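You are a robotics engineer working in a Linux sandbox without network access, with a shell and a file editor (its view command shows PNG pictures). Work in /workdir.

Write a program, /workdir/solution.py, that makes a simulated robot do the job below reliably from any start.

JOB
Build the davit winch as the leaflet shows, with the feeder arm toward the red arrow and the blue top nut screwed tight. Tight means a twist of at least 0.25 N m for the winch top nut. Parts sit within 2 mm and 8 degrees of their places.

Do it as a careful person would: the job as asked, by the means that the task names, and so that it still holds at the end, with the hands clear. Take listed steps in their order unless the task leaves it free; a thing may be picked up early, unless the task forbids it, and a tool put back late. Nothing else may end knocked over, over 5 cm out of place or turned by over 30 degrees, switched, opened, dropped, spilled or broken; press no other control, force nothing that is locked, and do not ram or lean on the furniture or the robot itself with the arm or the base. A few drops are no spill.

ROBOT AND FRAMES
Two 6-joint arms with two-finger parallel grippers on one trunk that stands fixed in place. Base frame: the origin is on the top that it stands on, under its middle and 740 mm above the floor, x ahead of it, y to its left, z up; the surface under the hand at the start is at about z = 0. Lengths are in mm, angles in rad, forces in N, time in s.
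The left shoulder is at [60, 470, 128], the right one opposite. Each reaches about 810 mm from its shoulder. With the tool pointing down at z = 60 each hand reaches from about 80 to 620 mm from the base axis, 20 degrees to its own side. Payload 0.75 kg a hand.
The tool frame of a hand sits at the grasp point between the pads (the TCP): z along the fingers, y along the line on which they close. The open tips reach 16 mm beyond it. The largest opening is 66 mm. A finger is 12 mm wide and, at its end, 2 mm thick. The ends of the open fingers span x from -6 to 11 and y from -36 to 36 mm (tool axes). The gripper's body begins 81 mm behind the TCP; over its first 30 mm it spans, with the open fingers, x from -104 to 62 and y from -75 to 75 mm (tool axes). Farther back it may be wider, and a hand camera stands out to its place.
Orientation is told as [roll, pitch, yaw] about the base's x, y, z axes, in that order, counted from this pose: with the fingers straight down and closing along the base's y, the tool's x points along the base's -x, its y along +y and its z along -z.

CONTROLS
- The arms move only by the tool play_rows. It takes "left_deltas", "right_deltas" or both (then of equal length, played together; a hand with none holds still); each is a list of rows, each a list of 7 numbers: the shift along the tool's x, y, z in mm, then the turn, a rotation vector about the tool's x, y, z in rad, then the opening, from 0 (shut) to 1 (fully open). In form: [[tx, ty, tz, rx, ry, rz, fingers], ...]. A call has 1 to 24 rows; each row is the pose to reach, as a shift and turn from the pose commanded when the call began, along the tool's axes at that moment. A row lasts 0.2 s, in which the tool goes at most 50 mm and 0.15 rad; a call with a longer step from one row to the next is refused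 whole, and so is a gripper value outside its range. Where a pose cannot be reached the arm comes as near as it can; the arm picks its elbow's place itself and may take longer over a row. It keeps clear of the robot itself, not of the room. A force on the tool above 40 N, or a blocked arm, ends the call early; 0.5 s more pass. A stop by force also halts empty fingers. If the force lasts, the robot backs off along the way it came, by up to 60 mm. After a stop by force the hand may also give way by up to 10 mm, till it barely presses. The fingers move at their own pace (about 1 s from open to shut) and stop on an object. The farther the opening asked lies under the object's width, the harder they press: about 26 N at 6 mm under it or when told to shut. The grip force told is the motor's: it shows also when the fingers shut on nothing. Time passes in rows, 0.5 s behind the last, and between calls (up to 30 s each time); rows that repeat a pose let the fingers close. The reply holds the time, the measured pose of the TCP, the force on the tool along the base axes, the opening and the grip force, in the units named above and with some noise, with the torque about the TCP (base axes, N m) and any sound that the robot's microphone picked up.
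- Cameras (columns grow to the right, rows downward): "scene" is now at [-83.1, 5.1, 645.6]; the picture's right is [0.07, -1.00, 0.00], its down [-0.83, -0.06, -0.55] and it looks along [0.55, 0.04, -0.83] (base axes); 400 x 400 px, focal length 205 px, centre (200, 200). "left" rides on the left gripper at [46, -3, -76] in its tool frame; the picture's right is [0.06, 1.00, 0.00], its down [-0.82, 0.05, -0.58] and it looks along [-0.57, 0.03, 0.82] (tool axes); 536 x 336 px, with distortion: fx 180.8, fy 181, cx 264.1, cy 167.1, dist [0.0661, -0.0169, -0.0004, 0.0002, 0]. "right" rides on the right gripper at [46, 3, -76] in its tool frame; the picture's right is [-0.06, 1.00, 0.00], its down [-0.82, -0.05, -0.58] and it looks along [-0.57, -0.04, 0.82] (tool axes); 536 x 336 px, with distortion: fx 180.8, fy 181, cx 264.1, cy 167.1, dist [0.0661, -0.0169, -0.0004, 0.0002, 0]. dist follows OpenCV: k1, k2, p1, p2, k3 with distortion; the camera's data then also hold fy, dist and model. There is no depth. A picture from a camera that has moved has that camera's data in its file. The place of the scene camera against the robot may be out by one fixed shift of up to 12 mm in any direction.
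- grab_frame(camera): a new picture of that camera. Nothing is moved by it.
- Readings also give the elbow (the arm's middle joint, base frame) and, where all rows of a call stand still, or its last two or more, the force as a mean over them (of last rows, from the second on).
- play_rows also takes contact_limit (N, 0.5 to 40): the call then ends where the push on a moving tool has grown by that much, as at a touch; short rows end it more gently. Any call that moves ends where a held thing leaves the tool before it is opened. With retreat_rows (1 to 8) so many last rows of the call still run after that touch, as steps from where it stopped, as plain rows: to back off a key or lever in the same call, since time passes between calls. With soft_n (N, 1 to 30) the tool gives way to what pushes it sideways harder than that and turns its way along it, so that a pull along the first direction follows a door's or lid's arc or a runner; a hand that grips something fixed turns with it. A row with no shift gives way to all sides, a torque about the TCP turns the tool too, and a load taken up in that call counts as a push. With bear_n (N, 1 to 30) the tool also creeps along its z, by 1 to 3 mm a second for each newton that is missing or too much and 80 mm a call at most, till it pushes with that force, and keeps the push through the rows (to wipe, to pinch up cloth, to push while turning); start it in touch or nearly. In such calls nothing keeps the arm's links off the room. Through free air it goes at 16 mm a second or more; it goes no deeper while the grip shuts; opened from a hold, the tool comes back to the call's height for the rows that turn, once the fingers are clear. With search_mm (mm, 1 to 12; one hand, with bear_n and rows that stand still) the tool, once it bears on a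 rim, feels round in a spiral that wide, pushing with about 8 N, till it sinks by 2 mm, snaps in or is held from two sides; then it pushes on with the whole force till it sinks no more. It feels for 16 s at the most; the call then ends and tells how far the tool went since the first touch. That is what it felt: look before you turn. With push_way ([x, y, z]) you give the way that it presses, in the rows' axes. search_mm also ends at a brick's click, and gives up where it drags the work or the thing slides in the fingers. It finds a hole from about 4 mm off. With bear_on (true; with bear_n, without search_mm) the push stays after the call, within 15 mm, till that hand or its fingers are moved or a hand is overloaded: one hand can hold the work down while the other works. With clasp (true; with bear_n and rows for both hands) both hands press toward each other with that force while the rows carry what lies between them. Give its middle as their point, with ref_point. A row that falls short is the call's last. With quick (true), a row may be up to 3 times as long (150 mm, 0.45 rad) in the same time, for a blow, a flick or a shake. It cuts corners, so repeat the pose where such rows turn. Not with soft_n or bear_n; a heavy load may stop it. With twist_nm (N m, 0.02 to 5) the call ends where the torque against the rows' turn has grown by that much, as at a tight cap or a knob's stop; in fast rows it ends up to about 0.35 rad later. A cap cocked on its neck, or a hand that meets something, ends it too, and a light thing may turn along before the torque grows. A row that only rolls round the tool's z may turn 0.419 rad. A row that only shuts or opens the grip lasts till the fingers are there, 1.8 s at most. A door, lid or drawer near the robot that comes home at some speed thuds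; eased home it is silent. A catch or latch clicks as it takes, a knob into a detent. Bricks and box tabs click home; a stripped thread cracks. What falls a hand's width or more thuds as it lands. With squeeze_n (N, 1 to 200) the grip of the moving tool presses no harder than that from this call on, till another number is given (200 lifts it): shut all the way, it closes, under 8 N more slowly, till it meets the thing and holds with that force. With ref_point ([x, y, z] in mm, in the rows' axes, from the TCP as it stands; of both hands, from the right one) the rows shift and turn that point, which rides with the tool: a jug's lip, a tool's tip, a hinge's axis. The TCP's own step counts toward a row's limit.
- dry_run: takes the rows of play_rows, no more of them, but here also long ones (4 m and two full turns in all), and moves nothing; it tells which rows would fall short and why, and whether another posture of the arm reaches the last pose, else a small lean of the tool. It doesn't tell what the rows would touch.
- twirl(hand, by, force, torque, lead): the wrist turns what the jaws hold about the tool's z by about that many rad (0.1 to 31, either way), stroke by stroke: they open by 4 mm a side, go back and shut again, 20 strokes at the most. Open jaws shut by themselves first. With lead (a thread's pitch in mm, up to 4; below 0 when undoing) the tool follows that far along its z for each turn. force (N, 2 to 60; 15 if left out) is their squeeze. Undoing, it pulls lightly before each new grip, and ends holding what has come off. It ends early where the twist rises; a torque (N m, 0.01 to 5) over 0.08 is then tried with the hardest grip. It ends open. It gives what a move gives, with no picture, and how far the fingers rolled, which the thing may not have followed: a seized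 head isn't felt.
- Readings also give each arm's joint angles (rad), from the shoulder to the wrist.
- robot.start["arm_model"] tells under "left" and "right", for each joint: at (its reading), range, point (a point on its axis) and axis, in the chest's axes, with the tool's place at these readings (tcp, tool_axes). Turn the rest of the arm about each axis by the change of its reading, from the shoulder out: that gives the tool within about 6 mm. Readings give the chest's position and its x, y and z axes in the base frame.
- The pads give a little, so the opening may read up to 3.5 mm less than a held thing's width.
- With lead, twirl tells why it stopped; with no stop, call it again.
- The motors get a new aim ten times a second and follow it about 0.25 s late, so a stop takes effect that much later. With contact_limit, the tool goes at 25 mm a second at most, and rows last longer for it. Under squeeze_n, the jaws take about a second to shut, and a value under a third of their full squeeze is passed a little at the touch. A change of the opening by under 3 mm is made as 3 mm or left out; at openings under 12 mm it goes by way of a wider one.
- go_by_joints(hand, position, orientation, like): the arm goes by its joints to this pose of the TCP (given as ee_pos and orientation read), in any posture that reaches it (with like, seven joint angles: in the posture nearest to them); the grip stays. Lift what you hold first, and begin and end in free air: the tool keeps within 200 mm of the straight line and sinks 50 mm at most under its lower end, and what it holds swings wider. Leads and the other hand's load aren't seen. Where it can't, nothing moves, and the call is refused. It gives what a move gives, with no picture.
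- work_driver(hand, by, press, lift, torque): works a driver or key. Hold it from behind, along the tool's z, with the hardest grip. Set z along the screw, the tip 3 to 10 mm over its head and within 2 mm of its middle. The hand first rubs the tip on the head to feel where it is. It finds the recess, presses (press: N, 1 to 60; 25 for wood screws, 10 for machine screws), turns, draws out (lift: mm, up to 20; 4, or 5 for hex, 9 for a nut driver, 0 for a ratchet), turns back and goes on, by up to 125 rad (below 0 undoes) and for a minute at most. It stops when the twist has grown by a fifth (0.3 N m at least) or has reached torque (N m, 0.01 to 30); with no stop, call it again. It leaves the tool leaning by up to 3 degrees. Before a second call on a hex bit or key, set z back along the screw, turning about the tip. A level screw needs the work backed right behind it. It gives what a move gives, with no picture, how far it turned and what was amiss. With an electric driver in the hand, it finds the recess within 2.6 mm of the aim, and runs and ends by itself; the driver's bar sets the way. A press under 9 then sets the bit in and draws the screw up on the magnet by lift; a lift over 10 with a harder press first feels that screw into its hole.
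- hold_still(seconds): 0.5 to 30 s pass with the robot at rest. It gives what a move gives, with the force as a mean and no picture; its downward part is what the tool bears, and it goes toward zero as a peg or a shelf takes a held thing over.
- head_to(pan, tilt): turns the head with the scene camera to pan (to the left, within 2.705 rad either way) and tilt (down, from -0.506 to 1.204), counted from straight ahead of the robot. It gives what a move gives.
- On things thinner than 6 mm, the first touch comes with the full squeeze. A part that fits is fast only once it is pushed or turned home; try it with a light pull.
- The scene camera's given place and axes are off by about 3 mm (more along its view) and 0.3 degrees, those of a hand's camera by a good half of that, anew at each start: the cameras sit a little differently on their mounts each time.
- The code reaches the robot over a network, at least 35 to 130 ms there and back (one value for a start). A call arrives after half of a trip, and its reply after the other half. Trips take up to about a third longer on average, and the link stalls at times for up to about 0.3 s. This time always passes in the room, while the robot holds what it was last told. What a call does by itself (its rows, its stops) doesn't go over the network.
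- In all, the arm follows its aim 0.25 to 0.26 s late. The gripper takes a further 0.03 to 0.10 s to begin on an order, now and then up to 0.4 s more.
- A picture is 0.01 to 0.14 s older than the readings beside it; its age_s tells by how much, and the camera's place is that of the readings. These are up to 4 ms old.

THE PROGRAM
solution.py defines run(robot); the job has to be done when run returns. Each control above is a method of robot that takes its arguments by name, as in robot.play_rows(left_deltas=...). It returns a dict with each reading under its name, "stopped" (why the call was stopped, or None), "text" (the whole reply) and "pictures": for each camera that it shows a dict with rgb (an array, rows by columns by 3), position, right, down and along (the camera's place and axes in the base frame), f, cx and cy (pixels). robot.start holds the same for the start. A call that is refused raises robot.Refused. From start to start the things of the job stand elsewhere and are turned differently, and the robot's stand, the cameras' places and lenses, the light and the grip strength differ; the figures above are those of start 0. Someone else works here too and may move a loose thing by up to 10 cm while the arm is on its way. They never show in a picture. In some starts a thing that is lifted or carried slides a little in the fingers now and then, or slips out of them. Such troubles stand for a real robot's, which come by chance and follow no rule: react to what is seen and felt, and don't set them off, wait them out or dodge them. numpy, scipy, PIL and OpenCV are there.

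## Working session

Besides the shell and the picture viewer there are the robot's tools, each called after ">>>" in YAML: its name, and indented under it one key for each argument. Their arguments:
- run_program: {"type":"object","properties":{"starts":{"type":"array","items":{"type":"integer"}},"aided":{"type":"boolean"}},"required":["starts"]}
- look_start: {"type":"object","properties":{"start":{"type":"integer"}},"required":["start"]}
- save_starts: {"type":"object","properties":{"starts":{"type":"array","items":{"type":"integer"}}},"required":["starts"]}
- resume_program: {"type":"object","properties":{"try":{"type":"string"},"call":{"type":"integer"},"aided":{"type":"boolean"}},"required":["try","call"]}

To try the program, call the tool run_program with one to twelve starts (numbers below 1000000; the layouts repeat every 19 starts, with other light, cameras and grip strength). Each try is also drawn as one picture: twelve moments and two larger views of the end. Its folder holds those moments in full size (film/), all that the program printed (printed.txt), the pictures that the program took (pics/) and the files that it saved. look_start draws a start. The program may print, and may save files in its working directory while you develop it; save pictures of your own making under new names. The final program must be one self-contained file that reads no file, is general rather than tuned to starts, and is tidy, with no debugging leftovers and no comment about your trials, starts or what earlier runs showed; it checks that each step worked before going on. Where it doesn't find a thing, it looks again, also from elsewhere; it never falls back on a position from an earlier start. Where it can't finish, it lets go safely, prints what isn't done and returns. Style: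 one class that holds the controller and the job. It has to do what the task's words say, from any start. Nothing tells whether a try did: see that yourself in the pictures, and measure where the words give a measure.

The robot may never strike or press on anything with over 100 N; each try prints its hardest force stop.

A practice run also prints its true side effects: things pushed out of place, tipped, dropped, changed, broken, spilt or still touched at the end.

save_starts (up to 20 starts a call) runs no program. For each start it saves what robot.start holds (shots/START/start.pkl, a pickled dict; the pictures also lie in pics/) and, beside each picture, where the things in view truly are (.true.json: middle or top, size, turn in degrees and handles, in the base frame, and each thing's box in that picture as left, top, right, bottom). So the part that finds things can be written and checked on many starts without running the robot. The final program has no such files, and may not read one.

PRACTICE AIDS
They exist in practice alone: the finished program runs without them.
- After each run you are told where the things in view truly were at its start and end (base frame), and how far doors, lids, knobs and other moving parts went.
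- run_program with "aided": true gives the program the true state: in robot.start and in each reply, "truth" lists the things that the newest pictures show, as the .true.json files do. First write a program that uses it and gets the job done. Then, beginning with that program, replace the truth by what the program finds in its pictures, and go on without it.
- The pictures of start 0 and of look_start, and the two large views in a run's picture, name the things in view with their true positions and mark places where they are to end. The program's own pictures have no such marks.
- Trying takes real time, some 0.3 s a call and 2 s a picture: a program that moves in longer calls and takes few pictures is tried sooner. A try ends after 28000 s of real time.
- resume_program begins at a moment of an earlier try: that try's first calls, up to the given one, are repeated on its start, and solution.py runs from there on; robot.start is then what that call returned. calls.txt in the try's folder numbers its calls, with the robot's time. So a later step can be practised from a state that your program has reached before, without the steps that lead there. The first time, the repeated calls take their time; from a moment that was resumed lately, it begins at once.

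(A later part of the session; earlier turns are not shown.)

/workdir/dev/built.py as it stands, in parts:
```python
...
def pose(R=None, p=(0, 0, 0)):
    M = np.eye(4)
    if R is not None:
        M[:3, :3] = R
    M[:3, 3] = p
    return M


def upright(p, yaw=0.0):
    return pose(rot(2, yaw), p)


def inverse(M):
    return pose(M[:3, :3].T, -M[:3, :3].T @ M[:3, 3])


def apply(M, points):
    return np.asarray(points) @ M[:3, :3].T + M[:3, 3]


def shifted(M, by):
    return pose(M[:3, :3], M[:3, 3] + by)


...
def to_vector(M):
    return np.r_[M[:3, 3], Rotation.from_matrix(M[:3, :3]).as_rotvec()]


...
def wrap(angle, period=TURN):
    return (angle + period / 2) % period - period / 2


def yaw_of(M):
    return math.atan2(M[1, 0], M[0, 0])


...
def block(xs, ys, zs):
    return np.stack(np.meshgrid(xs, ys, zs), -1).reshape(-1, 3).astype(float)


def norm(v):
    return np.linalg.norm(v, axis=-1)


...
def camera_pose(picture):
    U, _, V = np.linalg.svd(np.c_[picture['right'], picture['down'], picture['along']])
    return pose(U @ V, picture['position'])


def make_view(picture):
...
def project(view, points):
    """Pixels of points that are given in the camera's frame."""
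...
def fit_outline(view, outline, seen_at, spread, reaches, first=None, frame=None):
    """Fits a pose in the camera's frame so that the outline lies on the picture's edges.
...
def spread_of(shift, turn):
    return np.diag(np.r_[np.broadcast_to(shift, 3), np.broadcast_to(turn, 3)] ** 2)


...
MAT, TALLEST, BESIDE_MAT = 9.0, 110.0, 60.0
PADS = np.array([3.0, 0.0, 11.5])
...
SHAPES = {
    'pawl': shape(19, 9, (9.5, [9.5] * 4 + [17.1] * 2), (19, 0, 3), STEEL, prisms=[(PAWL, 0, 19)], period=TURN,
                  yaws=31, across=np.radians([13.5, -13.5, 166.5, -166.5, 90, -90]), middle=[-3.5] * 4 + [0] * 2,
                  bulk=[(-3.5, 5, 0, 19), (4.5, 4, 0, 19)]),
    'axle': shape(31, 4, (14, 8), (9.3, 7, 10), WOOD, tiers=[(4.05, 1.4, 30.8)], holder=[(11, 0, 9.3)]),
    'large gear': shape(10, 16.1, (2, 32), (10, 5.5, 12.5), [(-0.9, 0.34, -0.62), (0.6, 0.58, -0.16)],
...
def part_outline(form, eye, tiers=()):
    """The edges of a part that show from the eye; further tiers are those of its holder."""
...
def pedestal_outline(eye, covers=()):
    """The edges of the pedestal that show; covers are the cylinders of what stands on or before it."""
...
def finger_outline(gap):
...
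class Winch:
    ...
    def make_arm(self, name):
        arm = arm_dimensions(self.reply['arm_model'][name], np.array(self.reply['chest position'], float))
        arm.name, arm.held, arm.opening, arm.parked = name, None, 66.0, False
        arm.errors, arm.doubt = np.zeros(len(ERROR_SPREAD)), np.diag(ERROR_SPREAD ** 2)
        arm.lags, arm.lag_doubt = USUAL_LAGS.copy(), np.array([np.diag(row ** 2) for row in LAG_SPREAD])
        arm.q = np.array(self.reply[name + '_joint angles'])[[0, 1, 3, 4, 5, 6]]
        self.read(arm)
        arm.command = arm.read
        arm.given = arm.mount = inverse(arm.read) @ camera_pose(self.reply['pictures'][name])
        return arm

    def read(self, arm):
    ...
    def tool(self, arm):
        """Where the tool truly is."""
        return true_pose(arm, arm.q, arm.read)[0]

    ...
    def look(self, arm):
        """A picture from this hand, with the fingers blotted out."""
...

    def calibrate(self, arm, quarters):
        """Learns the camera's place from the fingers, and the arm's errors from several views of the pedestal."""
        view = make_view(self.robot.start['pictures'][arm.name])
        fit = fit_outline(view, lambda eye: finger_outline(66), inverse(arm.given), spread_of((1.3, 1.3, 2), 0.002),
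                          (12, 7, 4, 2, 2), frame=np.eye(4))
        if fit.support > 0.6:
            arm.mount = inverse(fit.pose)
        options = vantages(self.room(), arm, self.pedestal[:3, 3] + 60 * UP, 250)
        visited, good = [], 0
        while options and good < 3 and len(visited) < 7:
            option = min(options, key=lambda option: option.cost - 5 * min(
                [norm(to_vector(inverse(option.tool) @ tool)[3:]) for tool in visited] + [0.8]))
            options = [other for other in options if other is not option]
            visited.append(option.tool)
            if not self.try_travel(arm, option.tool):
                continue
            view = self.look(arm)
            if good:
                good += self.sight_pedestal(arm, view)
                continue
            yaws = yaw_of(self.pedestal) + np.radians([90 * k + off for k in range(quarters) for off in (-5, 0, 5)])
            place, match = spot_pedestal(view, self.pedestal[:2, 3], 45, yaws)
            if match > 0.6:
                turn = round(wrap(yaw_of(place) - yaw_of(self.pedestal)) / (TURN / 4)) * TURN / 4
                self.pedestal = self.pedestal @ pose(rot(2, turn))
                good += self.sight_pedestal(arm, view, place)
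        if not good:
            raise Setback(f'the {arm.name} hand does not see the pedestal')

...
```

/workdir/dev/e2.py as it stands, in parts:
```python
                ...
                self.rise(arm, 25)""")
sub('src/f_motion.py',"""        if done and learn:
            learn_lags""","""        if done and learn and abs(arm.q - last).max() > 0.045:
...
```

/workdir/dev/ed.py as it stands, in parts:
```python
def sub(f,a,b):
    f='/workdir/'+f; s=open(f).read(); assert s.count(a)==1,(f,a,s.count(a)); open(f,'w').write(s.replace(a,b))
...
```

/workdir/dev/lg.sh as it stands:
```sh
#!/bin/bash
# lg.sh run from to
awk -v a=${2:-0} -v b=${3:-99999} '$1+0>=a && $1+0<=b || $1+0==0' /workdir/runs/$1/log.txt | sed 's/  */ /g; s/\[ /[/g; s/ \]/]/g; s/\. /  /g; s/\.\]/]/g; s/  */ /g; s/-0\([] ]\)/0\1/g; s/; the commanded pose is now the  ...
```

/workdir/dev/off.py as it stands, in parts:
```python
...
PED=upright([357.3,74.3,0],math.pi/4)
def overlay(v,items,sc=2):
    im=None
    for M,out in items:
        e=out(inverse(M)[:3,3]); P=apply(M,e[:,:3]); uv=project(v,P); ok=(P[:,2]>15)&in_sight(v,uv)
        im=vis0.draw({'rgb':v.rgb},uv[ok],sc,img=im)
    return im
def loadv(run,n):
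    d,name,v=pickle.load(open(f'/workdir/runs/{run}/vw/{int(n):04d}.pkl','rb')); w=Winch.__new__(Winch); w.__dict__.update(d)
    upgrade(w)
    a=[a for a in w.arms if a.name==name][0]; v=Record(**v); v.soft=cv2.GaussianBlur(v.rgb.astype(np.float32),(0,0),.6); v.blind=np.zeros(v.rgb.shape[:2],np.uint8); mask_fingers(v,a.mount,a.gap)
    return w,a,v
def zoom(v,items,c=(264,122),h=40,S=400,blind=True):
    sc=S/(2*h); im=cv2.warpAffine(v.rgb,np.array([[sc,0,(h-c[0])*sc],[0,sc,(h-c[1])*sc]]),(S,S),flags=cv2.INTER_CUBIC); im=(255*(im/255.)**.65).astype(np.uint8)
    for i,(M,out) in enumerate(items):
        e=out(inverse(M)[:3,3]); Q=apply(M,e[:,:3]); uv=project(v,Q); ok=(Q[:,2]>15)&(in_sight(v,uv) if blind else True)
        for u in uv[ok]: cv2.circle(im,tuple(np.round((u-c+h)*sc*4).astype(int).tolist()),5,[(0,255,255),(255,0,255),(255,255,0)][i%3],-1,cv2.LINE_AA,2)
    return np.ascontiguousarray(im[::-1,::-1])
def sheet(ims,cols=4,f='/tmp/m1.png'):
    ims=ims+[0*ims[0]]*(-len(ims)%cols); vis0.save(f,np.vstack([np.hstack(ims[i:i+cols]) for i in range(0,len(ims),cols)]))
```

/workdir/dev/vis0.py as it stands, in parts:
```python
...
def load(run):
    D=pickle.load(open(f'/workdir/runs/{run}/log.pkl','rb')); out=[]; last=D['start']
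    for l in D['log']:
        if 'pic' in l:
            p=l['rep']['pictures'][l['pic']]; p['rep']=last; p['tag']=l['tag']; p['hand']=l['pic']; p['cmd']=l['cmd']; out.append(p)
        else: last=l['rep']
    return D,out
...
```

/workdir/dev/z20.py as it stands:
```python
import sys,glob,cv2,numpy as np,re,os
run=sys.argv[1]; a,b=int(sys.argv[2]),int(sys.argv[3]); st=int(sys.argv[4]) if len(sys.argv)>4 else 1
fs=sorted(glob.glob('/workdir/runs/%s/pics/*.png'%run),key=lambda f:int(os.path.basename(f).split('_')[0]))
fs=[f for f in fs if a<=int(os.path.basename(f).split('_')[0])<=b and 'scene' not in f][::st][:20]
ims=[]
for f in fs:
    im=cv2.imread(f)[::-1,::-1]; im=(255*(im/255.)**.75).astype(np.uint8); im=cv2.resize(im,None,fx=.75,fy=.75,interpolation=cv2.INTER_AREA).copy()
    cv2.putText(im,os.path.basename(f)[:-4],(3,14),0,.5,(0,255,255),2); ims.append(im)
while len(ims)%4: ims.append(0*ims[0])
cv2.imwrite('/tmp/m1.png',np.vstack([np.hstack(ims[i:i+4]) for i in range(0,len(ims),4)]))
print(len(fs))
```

>>> run_program:
  starts: [123]

```text
start 123: the program ran to its end; ended at 371 s after 201 calls; force stops 0; side effects: none; picture: runs/039_start123/film.png
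truly, at the start (base frame, mm): gear axle middle [339.0, -120.0, 25.0], turned 45.0 degrees; large winch gear middle [297.0, -163.0, 14.0], turned 45.0 degrees; small winch gear middle [251.0, -209.0, 14.0], turned 45.0 degrees; winch pawl middle [209.0, -251.0, 19.0], turned 45.0 degrees; gear axle middle [297.0, -78.0, 25.0], turned 45.0 degrees; large winch gear middle [255.0, -120.0, 14.0], turned 45.0 degrees; small winch gear middle [209.0, -166.0, 14.0], turned 45.0 degrees; thrust ring middle [233.0, -28.0, 13.0], turned 45.0 degrees; roller bearing middle [177.0, -85.0, 17.0], turned 45.0 degrees; bearing spacer middle [124.0, -138.0, 14.0], turned 45.0 degrees; roller bearing middle [124.0, -32.0, 17.0], turned 45.0 degrees; winch drum middle [453.0, 240.0, 49.0], turned 45.0 degrees; black tailing jaw middle [544.0, 106.0, 16.0], turned 45.0 degrees; grey tailing jaw middle [619.0, 180.0, 16.0], turned 45.0 degrees; line feeder arm middle [590.0, 300.0, 30.0], turned 45.0 degrees; winch spindle middle [182.0, 30.0, 58.0], turned 45.0 degrees
truly, at the end (base frame, mm): large winch gear middle [297.0, -163.0, 14.0], turned 45.0 degrees; small winch gear middle [251.0, -209.0, 14.0], turned 45.0 degrees; large winch gear middle [255.0, -120.0, 14.0], turned 45.0 degrees; small winch gear middle [209.0, -166.0, 14.0], turned 45.0 degrees; thrust ring middle [233.0, -28.0, 13.0], turned 45.0 degrees; roller bearing middle [177.0, -85.0, 17.0], turned 45.0 degrees; bearing spacer middle [124.0, -138.0, 14.0], turned 45.0 degrees; roller bearing middle [124.0, -32.0, 17.0], turned 45.0 degrees; winch drum middle [453.0, 240.0, 49.0], turned 45.0 degrees; black tailing jaw middle [544.0, 106.0, 16.0], turned 45.0 degrees; grey tailing jaw middle [619.0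, 180.0, 16.0], turned 45.0 degrees; line feeder arm middle [590.0, 300.0, 30.0], turned 45.0 degrees; winch spindle middle [182.0, 30.0, 58.0], turned 45.0 degrees; winch top nut middle [679.0, 240.0, 16.0], turned 45.0 degrees; winch pedestal middle [357.0, 74.0, 85.0], turned 45.0 degrees; winch kit board middle [375.0, 57.0, 22.0], turned 45.0 degrees
pawl: it is not where it was
pawl: the fingers missed it
pawl: the fingers missed it
201 371.0 FAIL RuntimeError('call budget')
201 371.0 END wall 676
```

```bash
cd /workdir; cp dev/final_038.py solution.py; dev/lg.sh 039_start123 | cut -c1-190 | grep -v "found [^p]" | head -75
```

```text
 1 1 regain left [0 -0.4 -2.1] 
 2 4 travel left [390 480 300] miss [1.1 -0.2 -5.1]
 3 5 regain right [0.3 0.8 -2.2] 
 4 9 travel right [390 -480 300] miss [0.3 -0.6 -6]
 6 13 travel left [353 97 226] miss [-0.6 -1.2 -6.4]
 7 13 left ped 0.86/242 odd 1.2 d [9.1 -1.3 -0.4]
 8 16 travel left [341 76 226] miss [0.6 0.6 -3]
 9 16 left ped 0.86/256 odd 1.8 d [-0.4 0.4 0.9]
 10 21 travel left [377 97 226] miss [0.1 -0.3 -2.1]
 11 21 left ped 0.85/236 odd 1.8 d [0.2 0.6 -0.2]
 11 21 CAL left [-13 2 -2 41 -20 -25 -1 0 5 0 0] [4.4 1.5 -0.5] ped [365 76.4] 44.7 leaflet [167 233]
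 12 26 travel left [390 480 300] miss [-0.7 -0.2 -0.4]
 13 30 travel right [343 30 218] miss [0.4 0.9 -5.9]
 14 30 right ped 0.87/233 odd 2.3 d [13.4 1.1 -6.2]
 15 32 travel right [293 46 207] miss [1.1 0.4 -3.1]
 16 32 right ped 0.83/225 odd 2.7 d [2.7 -1.7 0.6]
 17 36 travel right [383 0 207] miss [-0.4 0.9 -1.8]
 18 36 right ped 0.84/246 odd 4.2 d [-3.3 2.4 0.7]
 18 36 CAL right [-1 -6 7 8 23 -81 -1 2 -5 0 0] [17.3 6.2 -4.7] ped [365 76.4] 44.7 leaflet [167 233]
 21 40 travel right [192 -141 159] miss [2.6 -1.3 -0.9]
 22 40 right ped 0.87/253 odd 2.1 d [-2 1.6 0.9]
 23 45 travel right [190 -289 159] miss [1.8 -1 1]
 24 45 right ped 0.81/251 odd 0.9 d [0.6 -0.6 0.4]
 25 51 travel right [390 -480 300] miss [-0.5 1.1 -1]
 26 55 travel left [565 261 161] miss [-0.2 0.6 -1.7]
 27 55 left ped none 0.85
 28 61 travel left [472 328 161] miss [0.8 1.5 -0.9]
 29 61 left ped 0.97/64 odd 1.1 d [-0.5 0.9 -0.2]
 30 66 travel left [396 -14 156] miss [-3.6 0.7 0.3]
 31 66 left ped none 1.00
 32 70 travel left [495 187 161] miss [0.6 1.4 -0.9]
 33 70 left ped 0.95/122 odd 1.0 d [0.5 -0.2 -0.3]
 34 75 travel left [191 45 161] miss [0 0.7 -3.3]
 35 75 left ped 0.91/218 odd 1.4 d [-0.4 1 -0.7]
 35 75 found pawl [172.5 -205.5 9] 44.7 1.67
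 35 75 found pawl [215.1 -247.8 9] 46.2 1.64
 35 75 SNAP 00
 35 75 PLAN pawl right cost 5.4 link 211 tilt 36.0 yaw 31.2 31.2 from [172 -206] to [340 102 36] 0.2s
 36 79 travel left [390 480 300] miss [-0.7 -1 0.1]
 37 83 travel right [166 -210 85] miss [0.9 -0.6 0.5]
 38 83 SETBACK pawl it is not where it was
 38 83 SNAP r0038
 39 85 straight z 116.3 miss [-1.3 -0.1 -1.5] [0 0.2 0.2] F [-0.1, -0.1, -6.1]
 42 88 travel right [121 -214 159] miss [-0.5 0.1 -1.3]
 43 88 right ped none 1.00
 43 88 RECOVERED False
 43 88 PLAN pawl right cost 5.7 link 255 tilt 36.0 yaw 32.7 31.2 from [215 -248] to [340 102 36] 0.7s
 44 94 travel right [209 -253 85] miss [-0.4 0.7 0.1]
 45 94 part 0.91/64 odd 1.0 at [212 -249.5] 44.3 moved [-3.1 -1.7] arm [-0.1 0 0.3] | ped none 0.00
 46 96 straight z 53.4 miss [0.2 0.2 0.2] [-0.1 0.1 0.2] F [-0.9, 0.7, 6.2]
 46 96 nudge z 42.4 miss [0.2 0.2 0.2] [-0.1 0.1 0.2]
 47 96 part 0.77/54 odd 1.0 at [212.2 -249.1] 44.3 moved [0.2 0.4] arm [-0.1 -0.2 0.2] | ped none 0.00
 48 98 nudge z 28.9 miss [-2.6 -0.4 -0.3] [0 0.1 0.6]
 49 98 part 0.94/66 odd 1.0 at [212.5 -248.9] 44.8 moved [0.3 0.2] arm [-0.1 0.3 0.2] | ped none 0.00
 50 99 nudge z 24.9 miss [-1.5 0.4 -0.3] [0 0.1 0.1]
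 51 99 part 0.95/78 odd 0.9 at [212.7 -248.7] 45.2 moved [0.2 0.2] arm [0 0.2 0.1] | ped none 0.00
 52 101  {} |  3 (right hand): the held thing left the tool | 
 53 102 regain right [-0.3 -0.2 -0.3] 
 53 102 gap 0 -> 0.0 17.5
 53 102 SETBACK pawl the fingers missed it
 53 102 SNAP r0053
 54 103 gap 10.0 -> 9.9 0.0
 55 104 straight z 63.2 miss [-0.6 -1.4 -1.7] [-0.1 0.2 -0.2] F [2.2, -0.2, -6.9]
 58 108 travel right [121 -214 159] miss [-0.1 -0.4 -2.5]
 59 108 right ped none 0.00
 59 108 RECOVERED False
 59 108 PLAN pawl FALLEN rights=True right cost 3.9 link 279 tilt 50.0 yaw 142.2 -140.0 from [127 -179] to [183 -135 9] 1.2s
 60 116 travel right [133 -183 72] miss [0.2 -0.8 -0.7]
 61 116 part 0.73/58 odd 0.8 at [133.4 -179.6] 137.4 moved [6.3 -0.5] arm [0 -0.1 0.1] | ped none 0.00
 62 117 straight z 40.2 miss [0.4 0.5 -0.2] [-0.1 0.2 0.2] F [1.6, 1.8, 4.8]
 62 117 nudge z 30.5 miss [0.3 0.5 -0.2] [-0.1 0.2 0.2]
 63 117 part 0.63/50 odd 0.9 at [131.8 -179.6] 139.1 moved [-1.6 0] arm [0.1 0 0.3] | ped none 0.00
 64 119 nudge z 19.8 miss [-0.3 -3 -1.6] [-0.3 0.4 -0.1]
 65 119 part 0.80/63 odd 1.5 at [131.8 -179.4] 140.1 moved [0 0.2] arm [-0.2 -0.2 -0.2] | ped none 0.00
 66 120 nudge z 15.8 miss [0.1 -2.4 -1.1] [0.3 0 -0.6]
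```

```bash
cd /workdir/dev; cat > z23.py <<'EOF'
from off import *
# the camera's true pose from all the parts that lie at their true places, against the program's belief
TRUE=[('axle',339,-120),('large gear',297,-163),('small gear',251,-209),('axle',297,-78),('large gear',255,-120),('small gear',209,-166),('thrust ring',233,-28),('bearing',177,-85),('spacer',124,-138),('bearing',124,-32),('spindle',182,30.5)]
def all_outline(eye,kinds=None):
    out=[]
    for k,x,y in TRUE:
        M=upright((x,y,MAT),math.pi/4); e=part_outline(SHAPES[k],apply(inverse(M),eye),SHAPES[k].holder)
        out.append(np.c_[apply(M,e[:,:3]),e[:,3:]@M[:3,:3].T])
    e=pedestal_outline(apply(inverse(PED),eye)); out.append(np.c_[apply(PED,e[:,:3]),e[:,3:]@PED[:3,:3].T])
    return np.vstack(out)
if __name__=='__main__':
    run=sys.argv[1]; ims=[]
    for n in sys.argv[2:]:
        w,a,v=loadv(run,n); cam=PED@inverse(w.pedestal)@v.camera
        f=fit_outline(v,all_outline,inverse(cam),spread_of(5,.02),(12,9,6,4,3,2,1.5,1.5),frame=np.eye(4))
        true=inverse(f.pose); tt=true@inverse(a.mount); tb=cam@inverse(a.mount)
        print(n,a.name,'%.2f/%d'%(f.support,f.count),'pads believed',apply(tb,PADS).round(1),'true-believed',(apply(tt,PADS)-apply(tb,PADS)).round(1),'turn',np.degrees(to_vector(tt@inverse(tb))[3:]).round(2),'sd',np.sqrt(np.diag(f.spread))[:3].round(1))
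        im=overlay(v,[(f.pose,all_outline)],2); ims.append(np.ascontiguousarray(im[::-1,::-1][150:]))
    cv2.imwrite('/tmp/m1.png',np.vstack(ims[-3:])[:,:,::-1] if 0 else np.vstack(ims[-2:]))
EOF
python3 z23.py 039_start123 14 16 18 22 24 38 43 45 47 49 51; dev/lg.sh 2>/dev/null; cd ..; dev/lg.sh 039_start123 | cut -c1-170 | sed -n '92,200p' | grep -E "PLAN|gap|SETB|RETRY|SEEN|FELT|held"
```

```text
14 right 0.87/232 pads believed [336.3  30.8 200.5] true-believed [13.4  1.5 -6.1] turn [-1.83 -0.39  4.27] sd [0.4 0.4 0.4]
16 right 0.84/228 pads believed [290.4  45.2 192.8] true-believed [ 3.  -1.8  0.6] turn [ 0.1   0.06 -0.45] sd [0.5 0.5 0.4]
18 right 0.85/388 pads believed [373.9   3.9 194. ] true-believed [-4.4  3.5 -0. ] turn [ 0.26 -0.64  0.15] sd [0.3 0.4 0.3]
22 right 0.85/1019 pads believed [ 187.8 -144.8  146.8] true-believed [-1.1  2.  -0.2] turn [0.35 0.13 0.21] sd [0.3 0.2 0.1]
24 right 0.86/786 pads believed [ 185.3 -292.3  148.6] true-believed [ 0.9 -0.3 -0.1] turn [ 0.06 -0.14  0.05] sd [0.6 0.4 0.3]
38 right 0.83/505 pads believed [ 165.2 -211.    75.3] true-believed [1.9 1.4 1.2] turn [0.13 0.1  0.02] sd [0.2 0.3 0.1]
43 right 0.83/504 pads believed [ 114.  -217.3  146.2] true-believed [-0.6  1.8 -0. ] turn [0.18 0.26 0.14] sd [0.7 0.6 0.3]
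45 right 0.80/387 pads believed [ 206.7 -252.    74.8] true-believed [2.6 1.2 1. ] turn [ 0.13 -0.07 -0.1 ] sd [0.2 0.3 0.3]
47 right 0.75/168 pads believed [ 204.2 -253.8   43.1] true-believed [2.6 0.5 0.8] turn [ 0.02 -0.04 -0.08] sd [0.3 0.4 0.3]
49 right 0.77/121 pads believed [ 201.6 -254.2   28.7] true-believed [3.3 1.9 0.4] turn [0.   0.   0.16] sd [0.5 0.4 0.3]
51 right 0.60/95 pads believed [ 202.9 -253.4   25. ] true-believed [-0.9 -1.6  1.8] turn [-0.27 -0.47  0.14] sd [0.7 0.5 0.4]
 68 122 gap 0 -> 16.0 24.1
 81 138 gap 30.0 -> 30.0 0.0
 82 140 PLAN pawl right cost 4.5 link 196 tilt 36.0 yaw -153.5 31.2 from [183 -135] to [340 102 36] 0.8s
 92 156 gap 0 -> 8.4 23.5
 108 190 FELT [1 -2 -5] level 37.1 F [-0.1, -2.0, 6.4]
 113 205  {'bear_n': 5,  'search_mm': 3} |  3 (right hand): it sank and bears again, or is held from two sides | 
 115 206 FELT [-4.8 -2.5 -10.4] level 30.4 F [-0.9, -2.0, 6.2]
 117 208 gap 14.3 -> 13.7 0.1
 119 210 SEEN pawl 0.67/24 [0.1 0.2 1.1] ped 0.79/109 odd 1.1 d [0.5 -0.1 0.1]
 119 210 PLAN pawl FALLEN rights=True right cost 6.1 link 271 tilt 50.0 yaw -151.7 100.0 from [223 -223] to [183 -135 9] 0.6s
 129 226 gap 0 -> 16.3 23.9
 141 239 gap 30.0 -> 30.0 0.0
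 142 240 PLAN pawl right cost 4.9 link 240 tilt 36.0 yaw 113.5 58.2 from [183 -135] to [390 51 36] 0.2s
 151 251 gap 0 -> 0.0 18.3
 151 251 SETBACK pawl the fingers missed it
 152 253 gap 10.0 -> 9.9 0.0
```

View /tmp/m1.png

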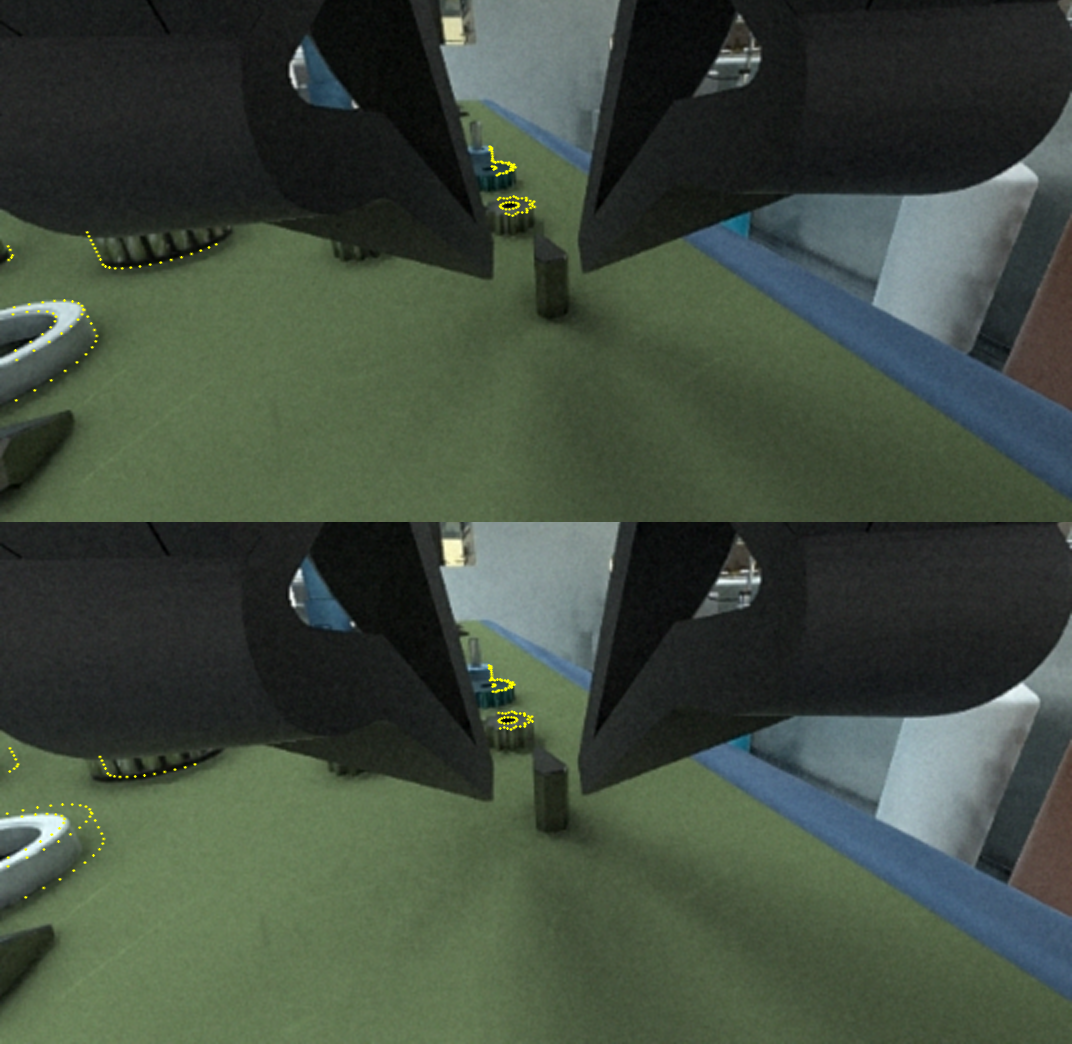

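```bash
cd /workdir/dev; sed -n 38,60p off.py; cat > z24.py <<'EOF'
from off import *
import re
items=[]
for run in sys.argv[1:]:
    L=open('/workdir/runs/%s/log.txt'%run).read().split('\n'); kind=None
    for i,l in enumerate(L):
        if ' PLAN ' in l: kind=l.split()[3]+(' F' if 'FALLEN' in l else ''); plan=l
        m=re.search(r'gap 0 -> ([\d.]+) ([\d.]+)',l)
        if m and kind=='pawl':
            n=[int(x.split()[0]) for x in L[:i] if ' part ' in x][-1]; items.append((run,n,m.group(1),m.group(2),plan))
ims=[]
for run,n,gap,F,plan in items:
    w,a,v=loadv(run,n); tool=v.camera@inverse(a.mount)
    p=min([p for p in w.loose if p.kind=='pawl'],key=lambda p:norm(p.place[:3,3]-tool[:3,3]))
    rel=apply(inverse(p.place),apply(tool,PADS))
    print(run,n,a.name,'gap',gap,F,'open',a.gap,'pads in pawl',rel.round(1),'yaw %.1f'%np.degrees(wrap(math.atan2(-tool[0,1],tool[1,1])-yaw_of(p.place))),' '.join(plan.split()[9:11]))
    c=project(v,apply(inverse(a.mount),PADS))
    im=zoom(v,[(inverse(a.mount),lambda e:finger_outline(a.gap)),(inverse(v.camera)@p.place,lambda e:part_outline(p.form,e))],c=c,h=36,S=390,blind=False)
    im=np.ascontiguousarray(im); cv2.putText(im,'%s %d: %s'%(run[-3:],n,gap),(5,20),0,.6,(255,255,0),2); ims.append(im)
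sheet(ims[:8],4)
EOF
python3 z24.py 039_start123 030_start104 030_start100 030_start102 030_start103 030_start108 030_start109 030_start110 030_start111
```

```text
def zoom(v,items,c=(264,122),h=40,S=400,blind=True):
    sc=S/(2*h); im=cv2.warpAffine(v.rgb,np.array([[sc,0,(h-c[0])*sc],[0,sc,(h-c[1])*sc]]),(S,S),flags=cv2.INTER_CUBIC); im=(255*(im/255.)**.65).astype(np.uint8)
    for i,(M,out) in enumerate(items):
        e=out(inverse(M)[:3,3]); Q=apply(M,e[:,:3]); uv=project(v,Q); ok=(Q[:,2]>15)&(in_sight(v,uv) if blind else True)
        for u in uv[ok]: cv2.circle(im,tuple(np.round((u-c+h)*sc*4).astype(int).tolist()),5,[(0,255,255),(255,0,255),(255,255,0)][i%3],-1,cv2.LINE_AA,2)
    return np.ascontiguousarray(im[::-1,::-1])
def sheet(ims,cols=4,f='/tmp/m1.png'):
    ims=ims+[0*ims[0]]*(-len(ims)%cols); vis0.save(f,np.vstack([np.hstack(ims[i:i+cols]) for i in range(0,len(ims),cols)]))
039_start123 51 right gap 0.0 17.5 open 23.2 pads in pawl [-3.6  1.2 16. ] yaw -13.3 tilt 36.0
039_start123 91 right gap 8.4 23.5 open 23.2 pads in pawl [-4.  -0.7 16.4] yaw -13.6 tilt 36.0
039_start123 150 right gap 0.0 18.3 open 23.2 pads in pawl [-3.1 -0.4 15.5] yaw -166.2 tilt 36.0
030_start104 42 right gap 8.5 29.2 open 23.8 pads in pawl [-3.9 -1.  14.6] yaw -14.0 tilt 36.0
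030_start104 69 right gap 8.5 29.0 open 23.5 pads in pawl [-2.7 -0.5 14.9] yaw 13.8 tilt 10.0
030_start104 90 right gap 8.5 29.0 open 22.5 pads in pawl [-3.  -0.6 15.7] yaw -166.2 tilt 36.0
030_start100 44 right gap 8.4 31.0 open 23.6 pads in pawl [-3.9 -0.9 14.6] yaw -13.9 tilt 36.0
030_start100 77 right gap 8.4 30.9 open 23.2 pads in pawl [-2.7  0.1 15.2] yaw 13.5 tilt 10.0
030_start100 98 right gap 8.4 30.5 open 22.3 pads in pawl [-4.7  0.8 16.3] yaw -166.6 tilt 36.0
030_start102 38 right gap 8.3 33.4 open 23.3 pads in pawl [-4.6  0.5 15.1] yaw -13.8 tilt 36.0
030_start102 66 right gap 8.3 32.7 open 23.3 pads in pawl [-2.4  1.2 14.6] yaw 13.7 tilt 10.0
030_start102 87 right gap 8.3 33.2 open 22.3 pads in pawl [-4.6 -0.5 15.9] yaw -166.1 tilt 36.0
030_start103 42 right gap 8.4 32.5 open 23.6 pads in pawl [-4.  -1.5 16.1] yaw -14.2 tilt 36.0
030_start103 72 right gap 8.4 33.4 open 23.2 pads in pawl [-3.1 -0.8 14. ] yaw 13.5 tilt 10.0
030_start103 93 right gap 8.4 32.6 open 22.4 pads in pawl [-3.8 -0.4 16.1] yaw -166.5 tilt 36.0
030_start108 42 right gap 8.2 32.9 open 23.0 pads in pawl [-4.5 -1.7 14.4] yaw -13.9 tilt 36.0
030_start108 70 right gap 8.6 33.6 open 23.4 pads in pawl [-4.8 -0.8 14.9] yaw 13.6 tilt 10.0
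030_start108 93 right gap 8.6 33.2 open 22.2 pads in pawl [-3.8 -1.2 14.8] yaw -166.1 tilt 36.0
030_start109 44 right gap 8.4 32.5 open 23.4 pads in pawl [-4.  -0.6 16.1] yaw -13.3 tilt 36.0
030_start109 71 right gap 8.4 33.5 open 23.4 pads in pawl [-4.1 -0.8 14.9] yaw 13.7 tilt 10.0
030_start109 92 right gap 8.4 32.9 open 22.4 pads in pawl [-4.1 -0.2 15.6] yaw -166.8 tilt 36.0
030_start110 42 right gap 8.4 33.1 open 23.7 pads in pawl [-5.6 -1.1 14.2] yaw -14.0 tilt 36.0
030_start110 72 right gap 8.4 33.5 open 23.4 pads in pawl [-3.4 -0.2 14.5] yaw 13.2 tilt 10.0
030_start110 93 right gap 8.4 33.4 open 22.2 pads in pawl [-3.7 -0.7 15.6] yaw -166.4 tilt 36.0
030_start111 46 right gap 8.4 29.0 open 23.2 pads in pawl [-3.9 -1.2 16.6] yaw -13.5 tilt 36.0
030_start111 74 right gap 8.4 29.1 open 23.4 pads in pawl [-4.5 -0.5 14.1] yaw 13.2 tilt 10.0
030_start111 95 right gap 8.4 29.0 open 22.4 pads in pawl [-3.2 -0.6 16. ] yaw -166.7 tilt 36.0
```

View /tmp/m1.png

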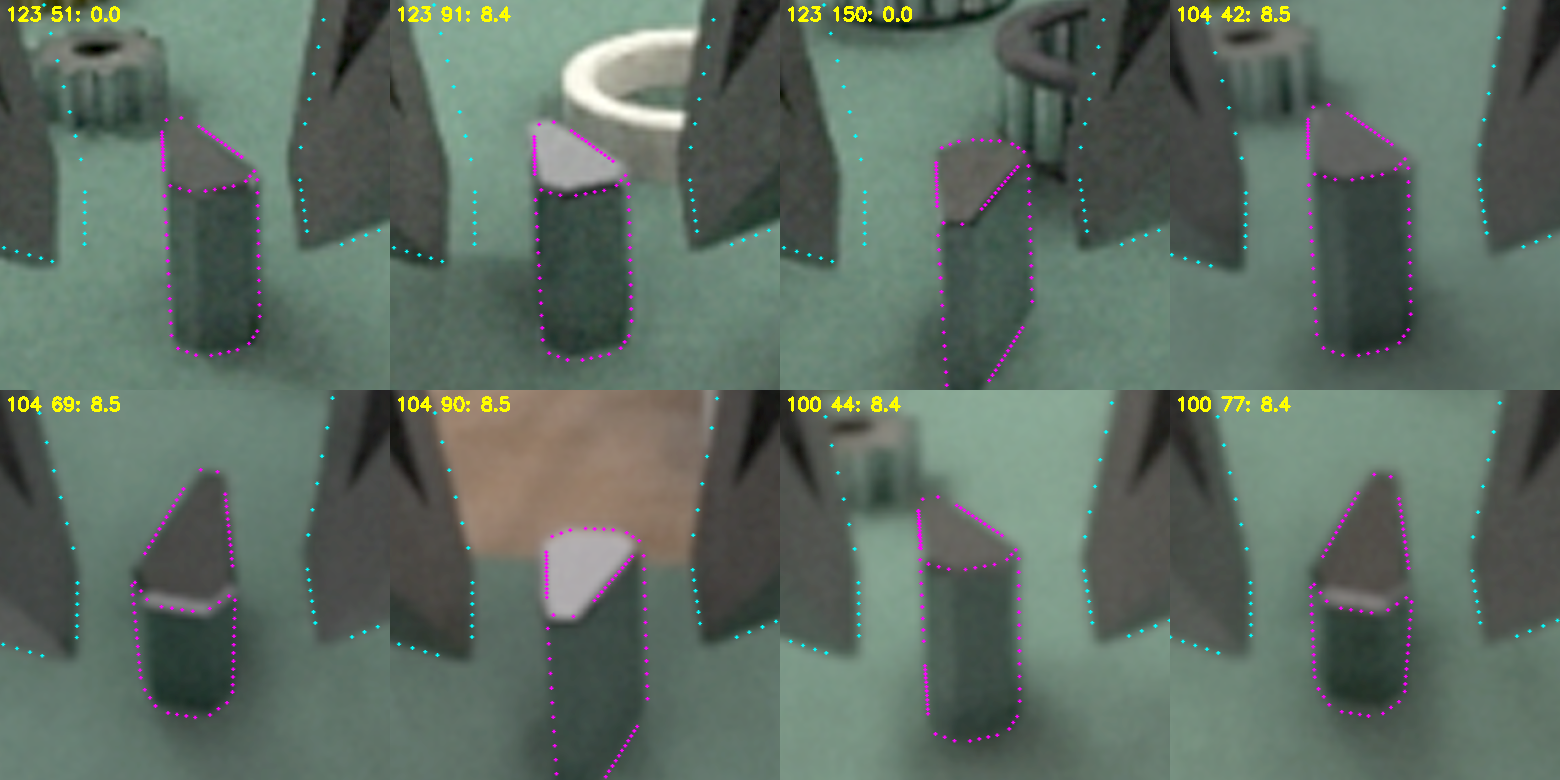

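```bash
cd /workdir/dev; cat > z25.py <<'EOF'
from off import *
import os,collections
def one(v,mount,gap,side):
    e=finger_outline(gap); e=e[:34] if side>0 else e[34:]
    v.blind[:]=0
    best=None
    for y0 in (-3,0,3):
        f=fit_outline(v,lambda eye:e,inverse(mount),spread_of((.02,3,.02),1e-4),(5,3,2,1.5),first=inverse(mount)@pose(p=(0,y0,0)),frame=inverse(mount))
        if best is None or f.support>best.support: best=f
    return (mount@best.pose)[1,3]*side,best.support
for run in sys.argv[1:]:
    T=collections.defaultdict(list)
    fs=sorted(glob.glob('/workdir/runs/%s/vw/*.pkl'%run))
    for f in fs[::1 if len(fs)<120 else 3]:
        n=int(os.path.basename(f)[:4]); w,a,v=loadv(run,n)
        (p,sp),(q,sq)=one(v,a.mount,a.gap,1),one(v,a.mount,a.gap,-1)
        if min(sp,sq)>.6: T[a.name,round(a.gap/5)*5,a.held is not None].append((p,q))
    print(run,' | '.join('%s%d%s %s'%(k[0][0],k[1],'h' if k[2] else '',np.median(T[k],0).round(1)) for k in sorted(T)))
EOF
python3 z25.py 039_start123 030_start104 030_start100 030_start108 030_start111
```

```text
039_start123 l65 [-0.  -0.1] | r5h [ 2.2 -1.8] | r10 [ 2.4 -1.7] | r10h [ 2.3 -1.7] | r15 [ 2.5 -1.5] | r15h [ 2.5 -1.6] | r25 [ 2.7 -1.4] | r30 [ 2.9 -1.1] | r65 [ 4.  -0.1]
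030_start104 l5h [0.  0.1] | l15 [-0.  -0.1] | l20h [-0. -0.] | l25 [-0.1 -0.1] | l30h [-0.  -0.1] | l35 [0.1 0.1] | l35h [0.1 0.1] | l40h [0. 0.] | l45 [-0.  -0.1] | l45h [0. 0.] | l50 [-0. -0.] | l55 [-0. -0.] | l55h [0.1 0.1] | l60 [-0. -0.] | l65 [0. 0.] | r5h [ 0.3 -0.1] | r10h [0.2 0. ] | r15 [ 0.2 -0.2] | r20 [ 0.1 -0.1] | r20h [ 0.2 -0. ] | r25 [ 0.1 -0.1] | r30h [0.2 0. ] | r35 [ 0.1 -0. ] | r35h [ 0.1 -0.1] | r45 [ 0.1 -0.1] | r50 [ 0.  -0.2] | r65 [-0.  -0.1]
030_start100 l5h [0.1 0. ] | l20h [0.1 0. ] | l25 [-0.1 -0.1] | l30 [-0. -0.] | l30h [0.1 0. ] | l35 [-0. -0.] | l35h [0.1 0. ] | l40 [-0. -0.] | l40h [-0.  -0.1] | l45 [0. 0.] | l45h [-0.  -0.1] | l55 [-0. -0.] | l55h [-0.1 -0.2] | l65 [-0.  -0.1] | r5h [ 0.3 -0. ] | r10h [0.3 0.2] | r20 [0.1 0.1] | r20h [0.2 0. ] | r25 [0.1 0.1] | r30 [ 0.1 -0. ] | r30h [0.1 0.1] | r35 [-0.  0.] | r35h [0.1 0.1] | r45 [0.1 0.1] | r45h [0.2 0.1] | r55 [-0.1 -0. ] | r60 [-0.1 -0. ] | r65 [-0.1 -0. ]
030_start108 l5h [-0. -0.] | l20h [ 0.  -0.1] | l25 [-0.1 -0.1] | l30h [0.1 0. ] | l35 [0. 0.] | l35h [-0.  -0.1] | l40 [-0. -0.] | l40h [-0.  -0.1] | l45 [0. 0.] | l45h [ 0. -0.] | l50 [-0. -0.] | l55 [0.1 0.1] | l55h [-0.  -0.1] | l60 [-0.  0.] | l65 [0.1 0.1] | r5h [0.1 0.1] | r10h [-0.1 -0.1] | r20 [0.1 0.1] | r20h [ 0.  -0.1] | r25 [ 0.1 -0. ] | r30h [0.1 0.1] | r40 [0.1 0. ] | r45 [ 0. -0.] | r65 [0. 0.]
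030_start111 l5h [0.1 0. ] | l20 [-0.1 -0.1] | l20h [0. 0.] | l30h [0. 0.] | l35 [0.  0.1] | l35h [0.1 0.1] | l40 [0. 0.] | l40h [0.1 0.1] | l45 [-0. -0.] | l45h [-0.1 -0. ] | l55 [-0. -0.] | l55h [-0.1  0. ] | l60 [0. 0.] | l65 [0. 0.] | r5h [0.2 0.1] | r10h [0.2 0.1] | r15 [0.1 0. ] | r20 [0. 0.] | r20h [ 0.1 -0.1] | r25 [ 0.1 -0. ] | r30h [0.1 0.1] | r35 [ 0. -0.] | r35h [0. 0.] | r40 [0.1 0.1] | r45 [0.1 0. ] | r50 [0. 0.] | r55 [-0.1 -0. ] | r65 [0. 0.]
```

```bash
cd /workdir/dev; cat > z26.py <<'EOF'
from off import *
import json,os
def pic(f):
    d=json.load(open(f[:-4]+'.json')); d['rgb']=cv2.imread(f)[:,:,::-1].copy(); return d
for run in sorted(glob.glob('/workdir/runs/0[23]*')):
    if not os.path.exists(run+'/st/00.pkl'): continue
    try: s=pickle.load(open(run+'/st/00.pkl','rb'))[1]; s['arms']
    except Exception: continue
    for a in s['arms']:
        if not os.path.exists(run+'/pics/000_%s.png'%a.name): continue
        v=make_view(pic(run+'/pics/000_%s.png'%a.name))
        fit=fit_outline(v,lambda eye:finger_outline(66),inverse(a.given),spread_of((1.3,1.3,2),0.002),(12,7,4,2,2),frame=np.eye(4))
        if fit.support<.93 or '123' in run: print(run[-12:],a.name,'given',a.given[:3,3].round(2),'stored',(a.mount-a.given)[:3,3].round(1),'refit %.2f'%fit.support,(inverse(fit.pose)-a.given)[:3,3].round(1))
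EOF
python3 z26.py; ls ../shots | tr '\n' ' '
```

```text
039_start123 left given [ 47.74  -3.07 -76.28] stored [-1.9 -0.2 -3.7] refit 1.00 [-1.9 -0.2 -3.7]
039_start123 right given [ 46.88   3.3  -77.24] stored [-0.5 -0.4 -4.5] refit 0.71 [-0.5 -0.4 -4.5]
0 1 11 13 14 15 16 2 3 4 5 6 7 8 9 
```

```bash
cd /workdir/dev; cat > z27.py <<'EOF'
from off import *
import json,os
def pic(f):
    d=json.load(open(f[:-4]+'.json')); d['rgb']=cv2.imread(f)[:,:,::-1].copy(); return d
s=pickle.load(open('/workdir/runs/030_start104/st/00.pkl','rb'))[1]; G={a.name:a.given for a in s['arms']}
rng=np.random.default_rng(0)
def multi(v,given,offs):
    fits=[fit_outline(v,lambda eye:finger_outline(66),inverse(given),spread_of((1.5,1.5,2.5),0.002),(12,7,4,2,2),inverse(shifted(given,by)),np.eye(4)) for by in offs]
    return max(fits,key=lambda f:f.support)
B=block((-4,0,4),(-4,0,4),(-4,0,4))
bad1=badm=n=0; sup=[]; wrong=[]; t0=time.time()
for run in sorted(glob.glob('/workdir/runs/0[23][0189]_*')):
    for name in G:
        f=run+'/pics/000_%s.png'%name
        if not os.path.exists(f): continue
        v=make_view(pic(f)); ref=multi(v,G[name],B); M=inverse(ref.pose); sup.append(ref.support)
        for k in range(3):
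            g=shifted(pose(G[name][:3,:3],M[:3,3]),rng.normal(size=3)*(2.5,2,3)); n+=1
            a=multi(v,g,[(0,0,0)]); b=multi(v,g,B)
            ea,eb=[norm(apply(M@x.pose,PADS)-PADS) for x in (a,b)]
            bad1+=ea>.8; badm+=eb>.8
            if ea>.8: wrong.append(a.support)
            if eb>.8: print(run,name,(g-M)[:3,3].round(1),eb.round(1),b.support,ref.support)
print(n,'single bad',bad1,'multi bad',badm,'support',np.percentile(sup,[0,5,50]),'wrong supports',np.round(sorted(wrong),2),time.time()-t0)
EOF
python3 z27.py; cd ..; grep -n go_by runs/038_start116/calls.txt | head -20; grep -l slipped runs/*/printed.txt | xargs grep slipped
```

```text
60 single bad 5 multi bad 0 support [0.91 0.91 0.99] wrong supports [0.41 0.44 0.49 0.51 0.56] 9.440844058990479
1:1 1.5 s go_by_joints
3:3 5.2 s go_by_joints
61:61 126.3 s go_by_joints
145:145 229.2 s go_by_joints
174:174 264.9 s go_by_joints
203:203 306.8 s go_by_joints
261:261 373.8 s go_by_joints
766:766 926.9 s go_by_joints
769:769 930.3 s go_by_joints
runs/019_start2/printed.txt:grey jaw: it slipped out of the fingers
runs/020_start20/printed.txt:grey jaw: it slipped out of the fingers
runs/038_start127/printed.txt:feeder arm: it slipped out of the fingers
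```

```bash
cd /workdir/dev; cat ed.py; cat > e50.py <<'EOF'
from ed import *
sub('g_look','''    def calibrate(self, arm, quarters):
        """Learns the camera's place from the fingers, and the arm's errors from several views of the pedestal."""
        view = make_view(self.robot.start['pictures'][arm.name])
        fit = fit_outline(view, lambda eye: finger_outline(66), inverse(arm.given), spread_of((1.3, 1.3, 2), 0.002),
                          (12, 7, 4, 2, 2), frame=np.eye(4))
        if fit.support > 0.6:
            arm.mount = inverse(fit.pose)
''','''    def place_camera(self, arm):
        """Learns the camera's place on the hand from the open fingers, unless another picture showed them better."""
        view = make_view(self.robot.grab_frame(camera=arm.name)['pictures'][arm.name])
        for by in block(*[(-4, 0, 4)] * 3):
            fit = fit_outline(view, lambda eye: finger_outline(66), inverse(arm.given), spread_of((1.5, 1.5, 2), 0.002),
                              (12, 7, 4, 2, 2), inverse(shifted(arm.given, by)), np.eye(4))
            if fit.support > arm.mount_support:
                arm.mount, arm.mount_support = inverse(fit.pose), fit.support

    def calibrate(self, arm, quarters):
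        """Learns the camera's place, and the arm's errors from several views of the pedestal."""
        self.place_camera(arm)
''')
sub('g_look','''                continue
            view = self.look(arm)
            if good:
''','''                continue
            if arm.mount_support < 0.9:
                self.place_camera(arm)
            view = self.look(arm)
            if good:
''')
sub('f_motion','''        arm.given = arm.mount = inverse(arm.read) @ camera_pose(self.reply['pictures'][name])
''','''        arm.given = arm.mount = inverse(arm.read) @ camera_pose(self.reply['pictures'][name])
        arm.mount_support = 0.6
''')
EOF
python3 e50.py; cd ..; sed -n 245,272p runs/038_start116/calls.txt | awk '{printf "%s:%s:%s ", $1,$2,substr($4,1,4)}'; python3 dev/z20.py 038_start116 268 296 | cat; python3 - <<'EOF'
import cv2
im=cv2.imread('/tmp/m1.png'); cv2.imwrite('/tmp/m1.png',im[:760])
EOF
```

```text
def sub(f,a,b):
    f='/workdir/'+f; s=open(f).read(); assert s.count(a)==1,(f,a,s.count(a)); open(f,'w').write(s.replace(a,b))
def between(f,a,b,new):
    f='/workdir/'+f; s=open(f).read(); i=s.index(a); j=s.index(b,i) if b else len(s); open(f,'w').write(s[:i]+new+s[j:])
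245:359.2:play 246:359.3:grab 247:360.8:play 248:360.9:grab 249:362.3:play 250:362.4:grab 251:363.9:play 252:364.0:grab 253:365.4:play 254:365.5:grab 255:366.8:play 256:366.9:grab 257:368.7:play 258:370.1:play 259:370.2:grab 260:373.0:play 261:373.8:go_b 262:375.1:play 263:376.6:play 264:376.8:grab 265:377.2:grab 266:381.9:play 267:381.9:grab 268:386.1:play 269:386.2:grab 270:391.8:play 271:397.1:play 272:397.2:grab 12Traceback (most recent call last):
  File "/workdir/dev/e50.py", line 2, in <module>
    sub('g_look','''    def calibrate(self, arm, quarters):
    ~~~^^^^^^^^^^^^^^^^^^^^^^^^^^^^^^^^^^^^^^^^^^^^^^^^^^^^
            """Learns the camera's place from the fingers, and the arm's errors from several views of the pedestal."""
            ^^^^^^^^^^^^^^^^^^^^^^^^^^^^^^^^^^^^^^^^^^^^^^^^^^^^^^^^^^^^^^^^^^^^^^^^^^^^^^^^^^^^^^^^^^^^^^^^^^^^^^^^^^
    ...<16 lines>...
            self.place_camera(arm)
            ^^^^^^^^^^^^^^^^^^^^^^
    ''')
    ^^^^
  File "/workdir/dev/ed.py", line 2, in sub
    f='/workdir/'+f; s=open(f).read(); assert s.count(a)==1,(f,a,s.count(a)); open(f,'w').write(s.replace(a,b))
                       ~~~~^^^
FileNotFoundError: [Errno 2] No such file or directory: '/workdir/g_look'
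```

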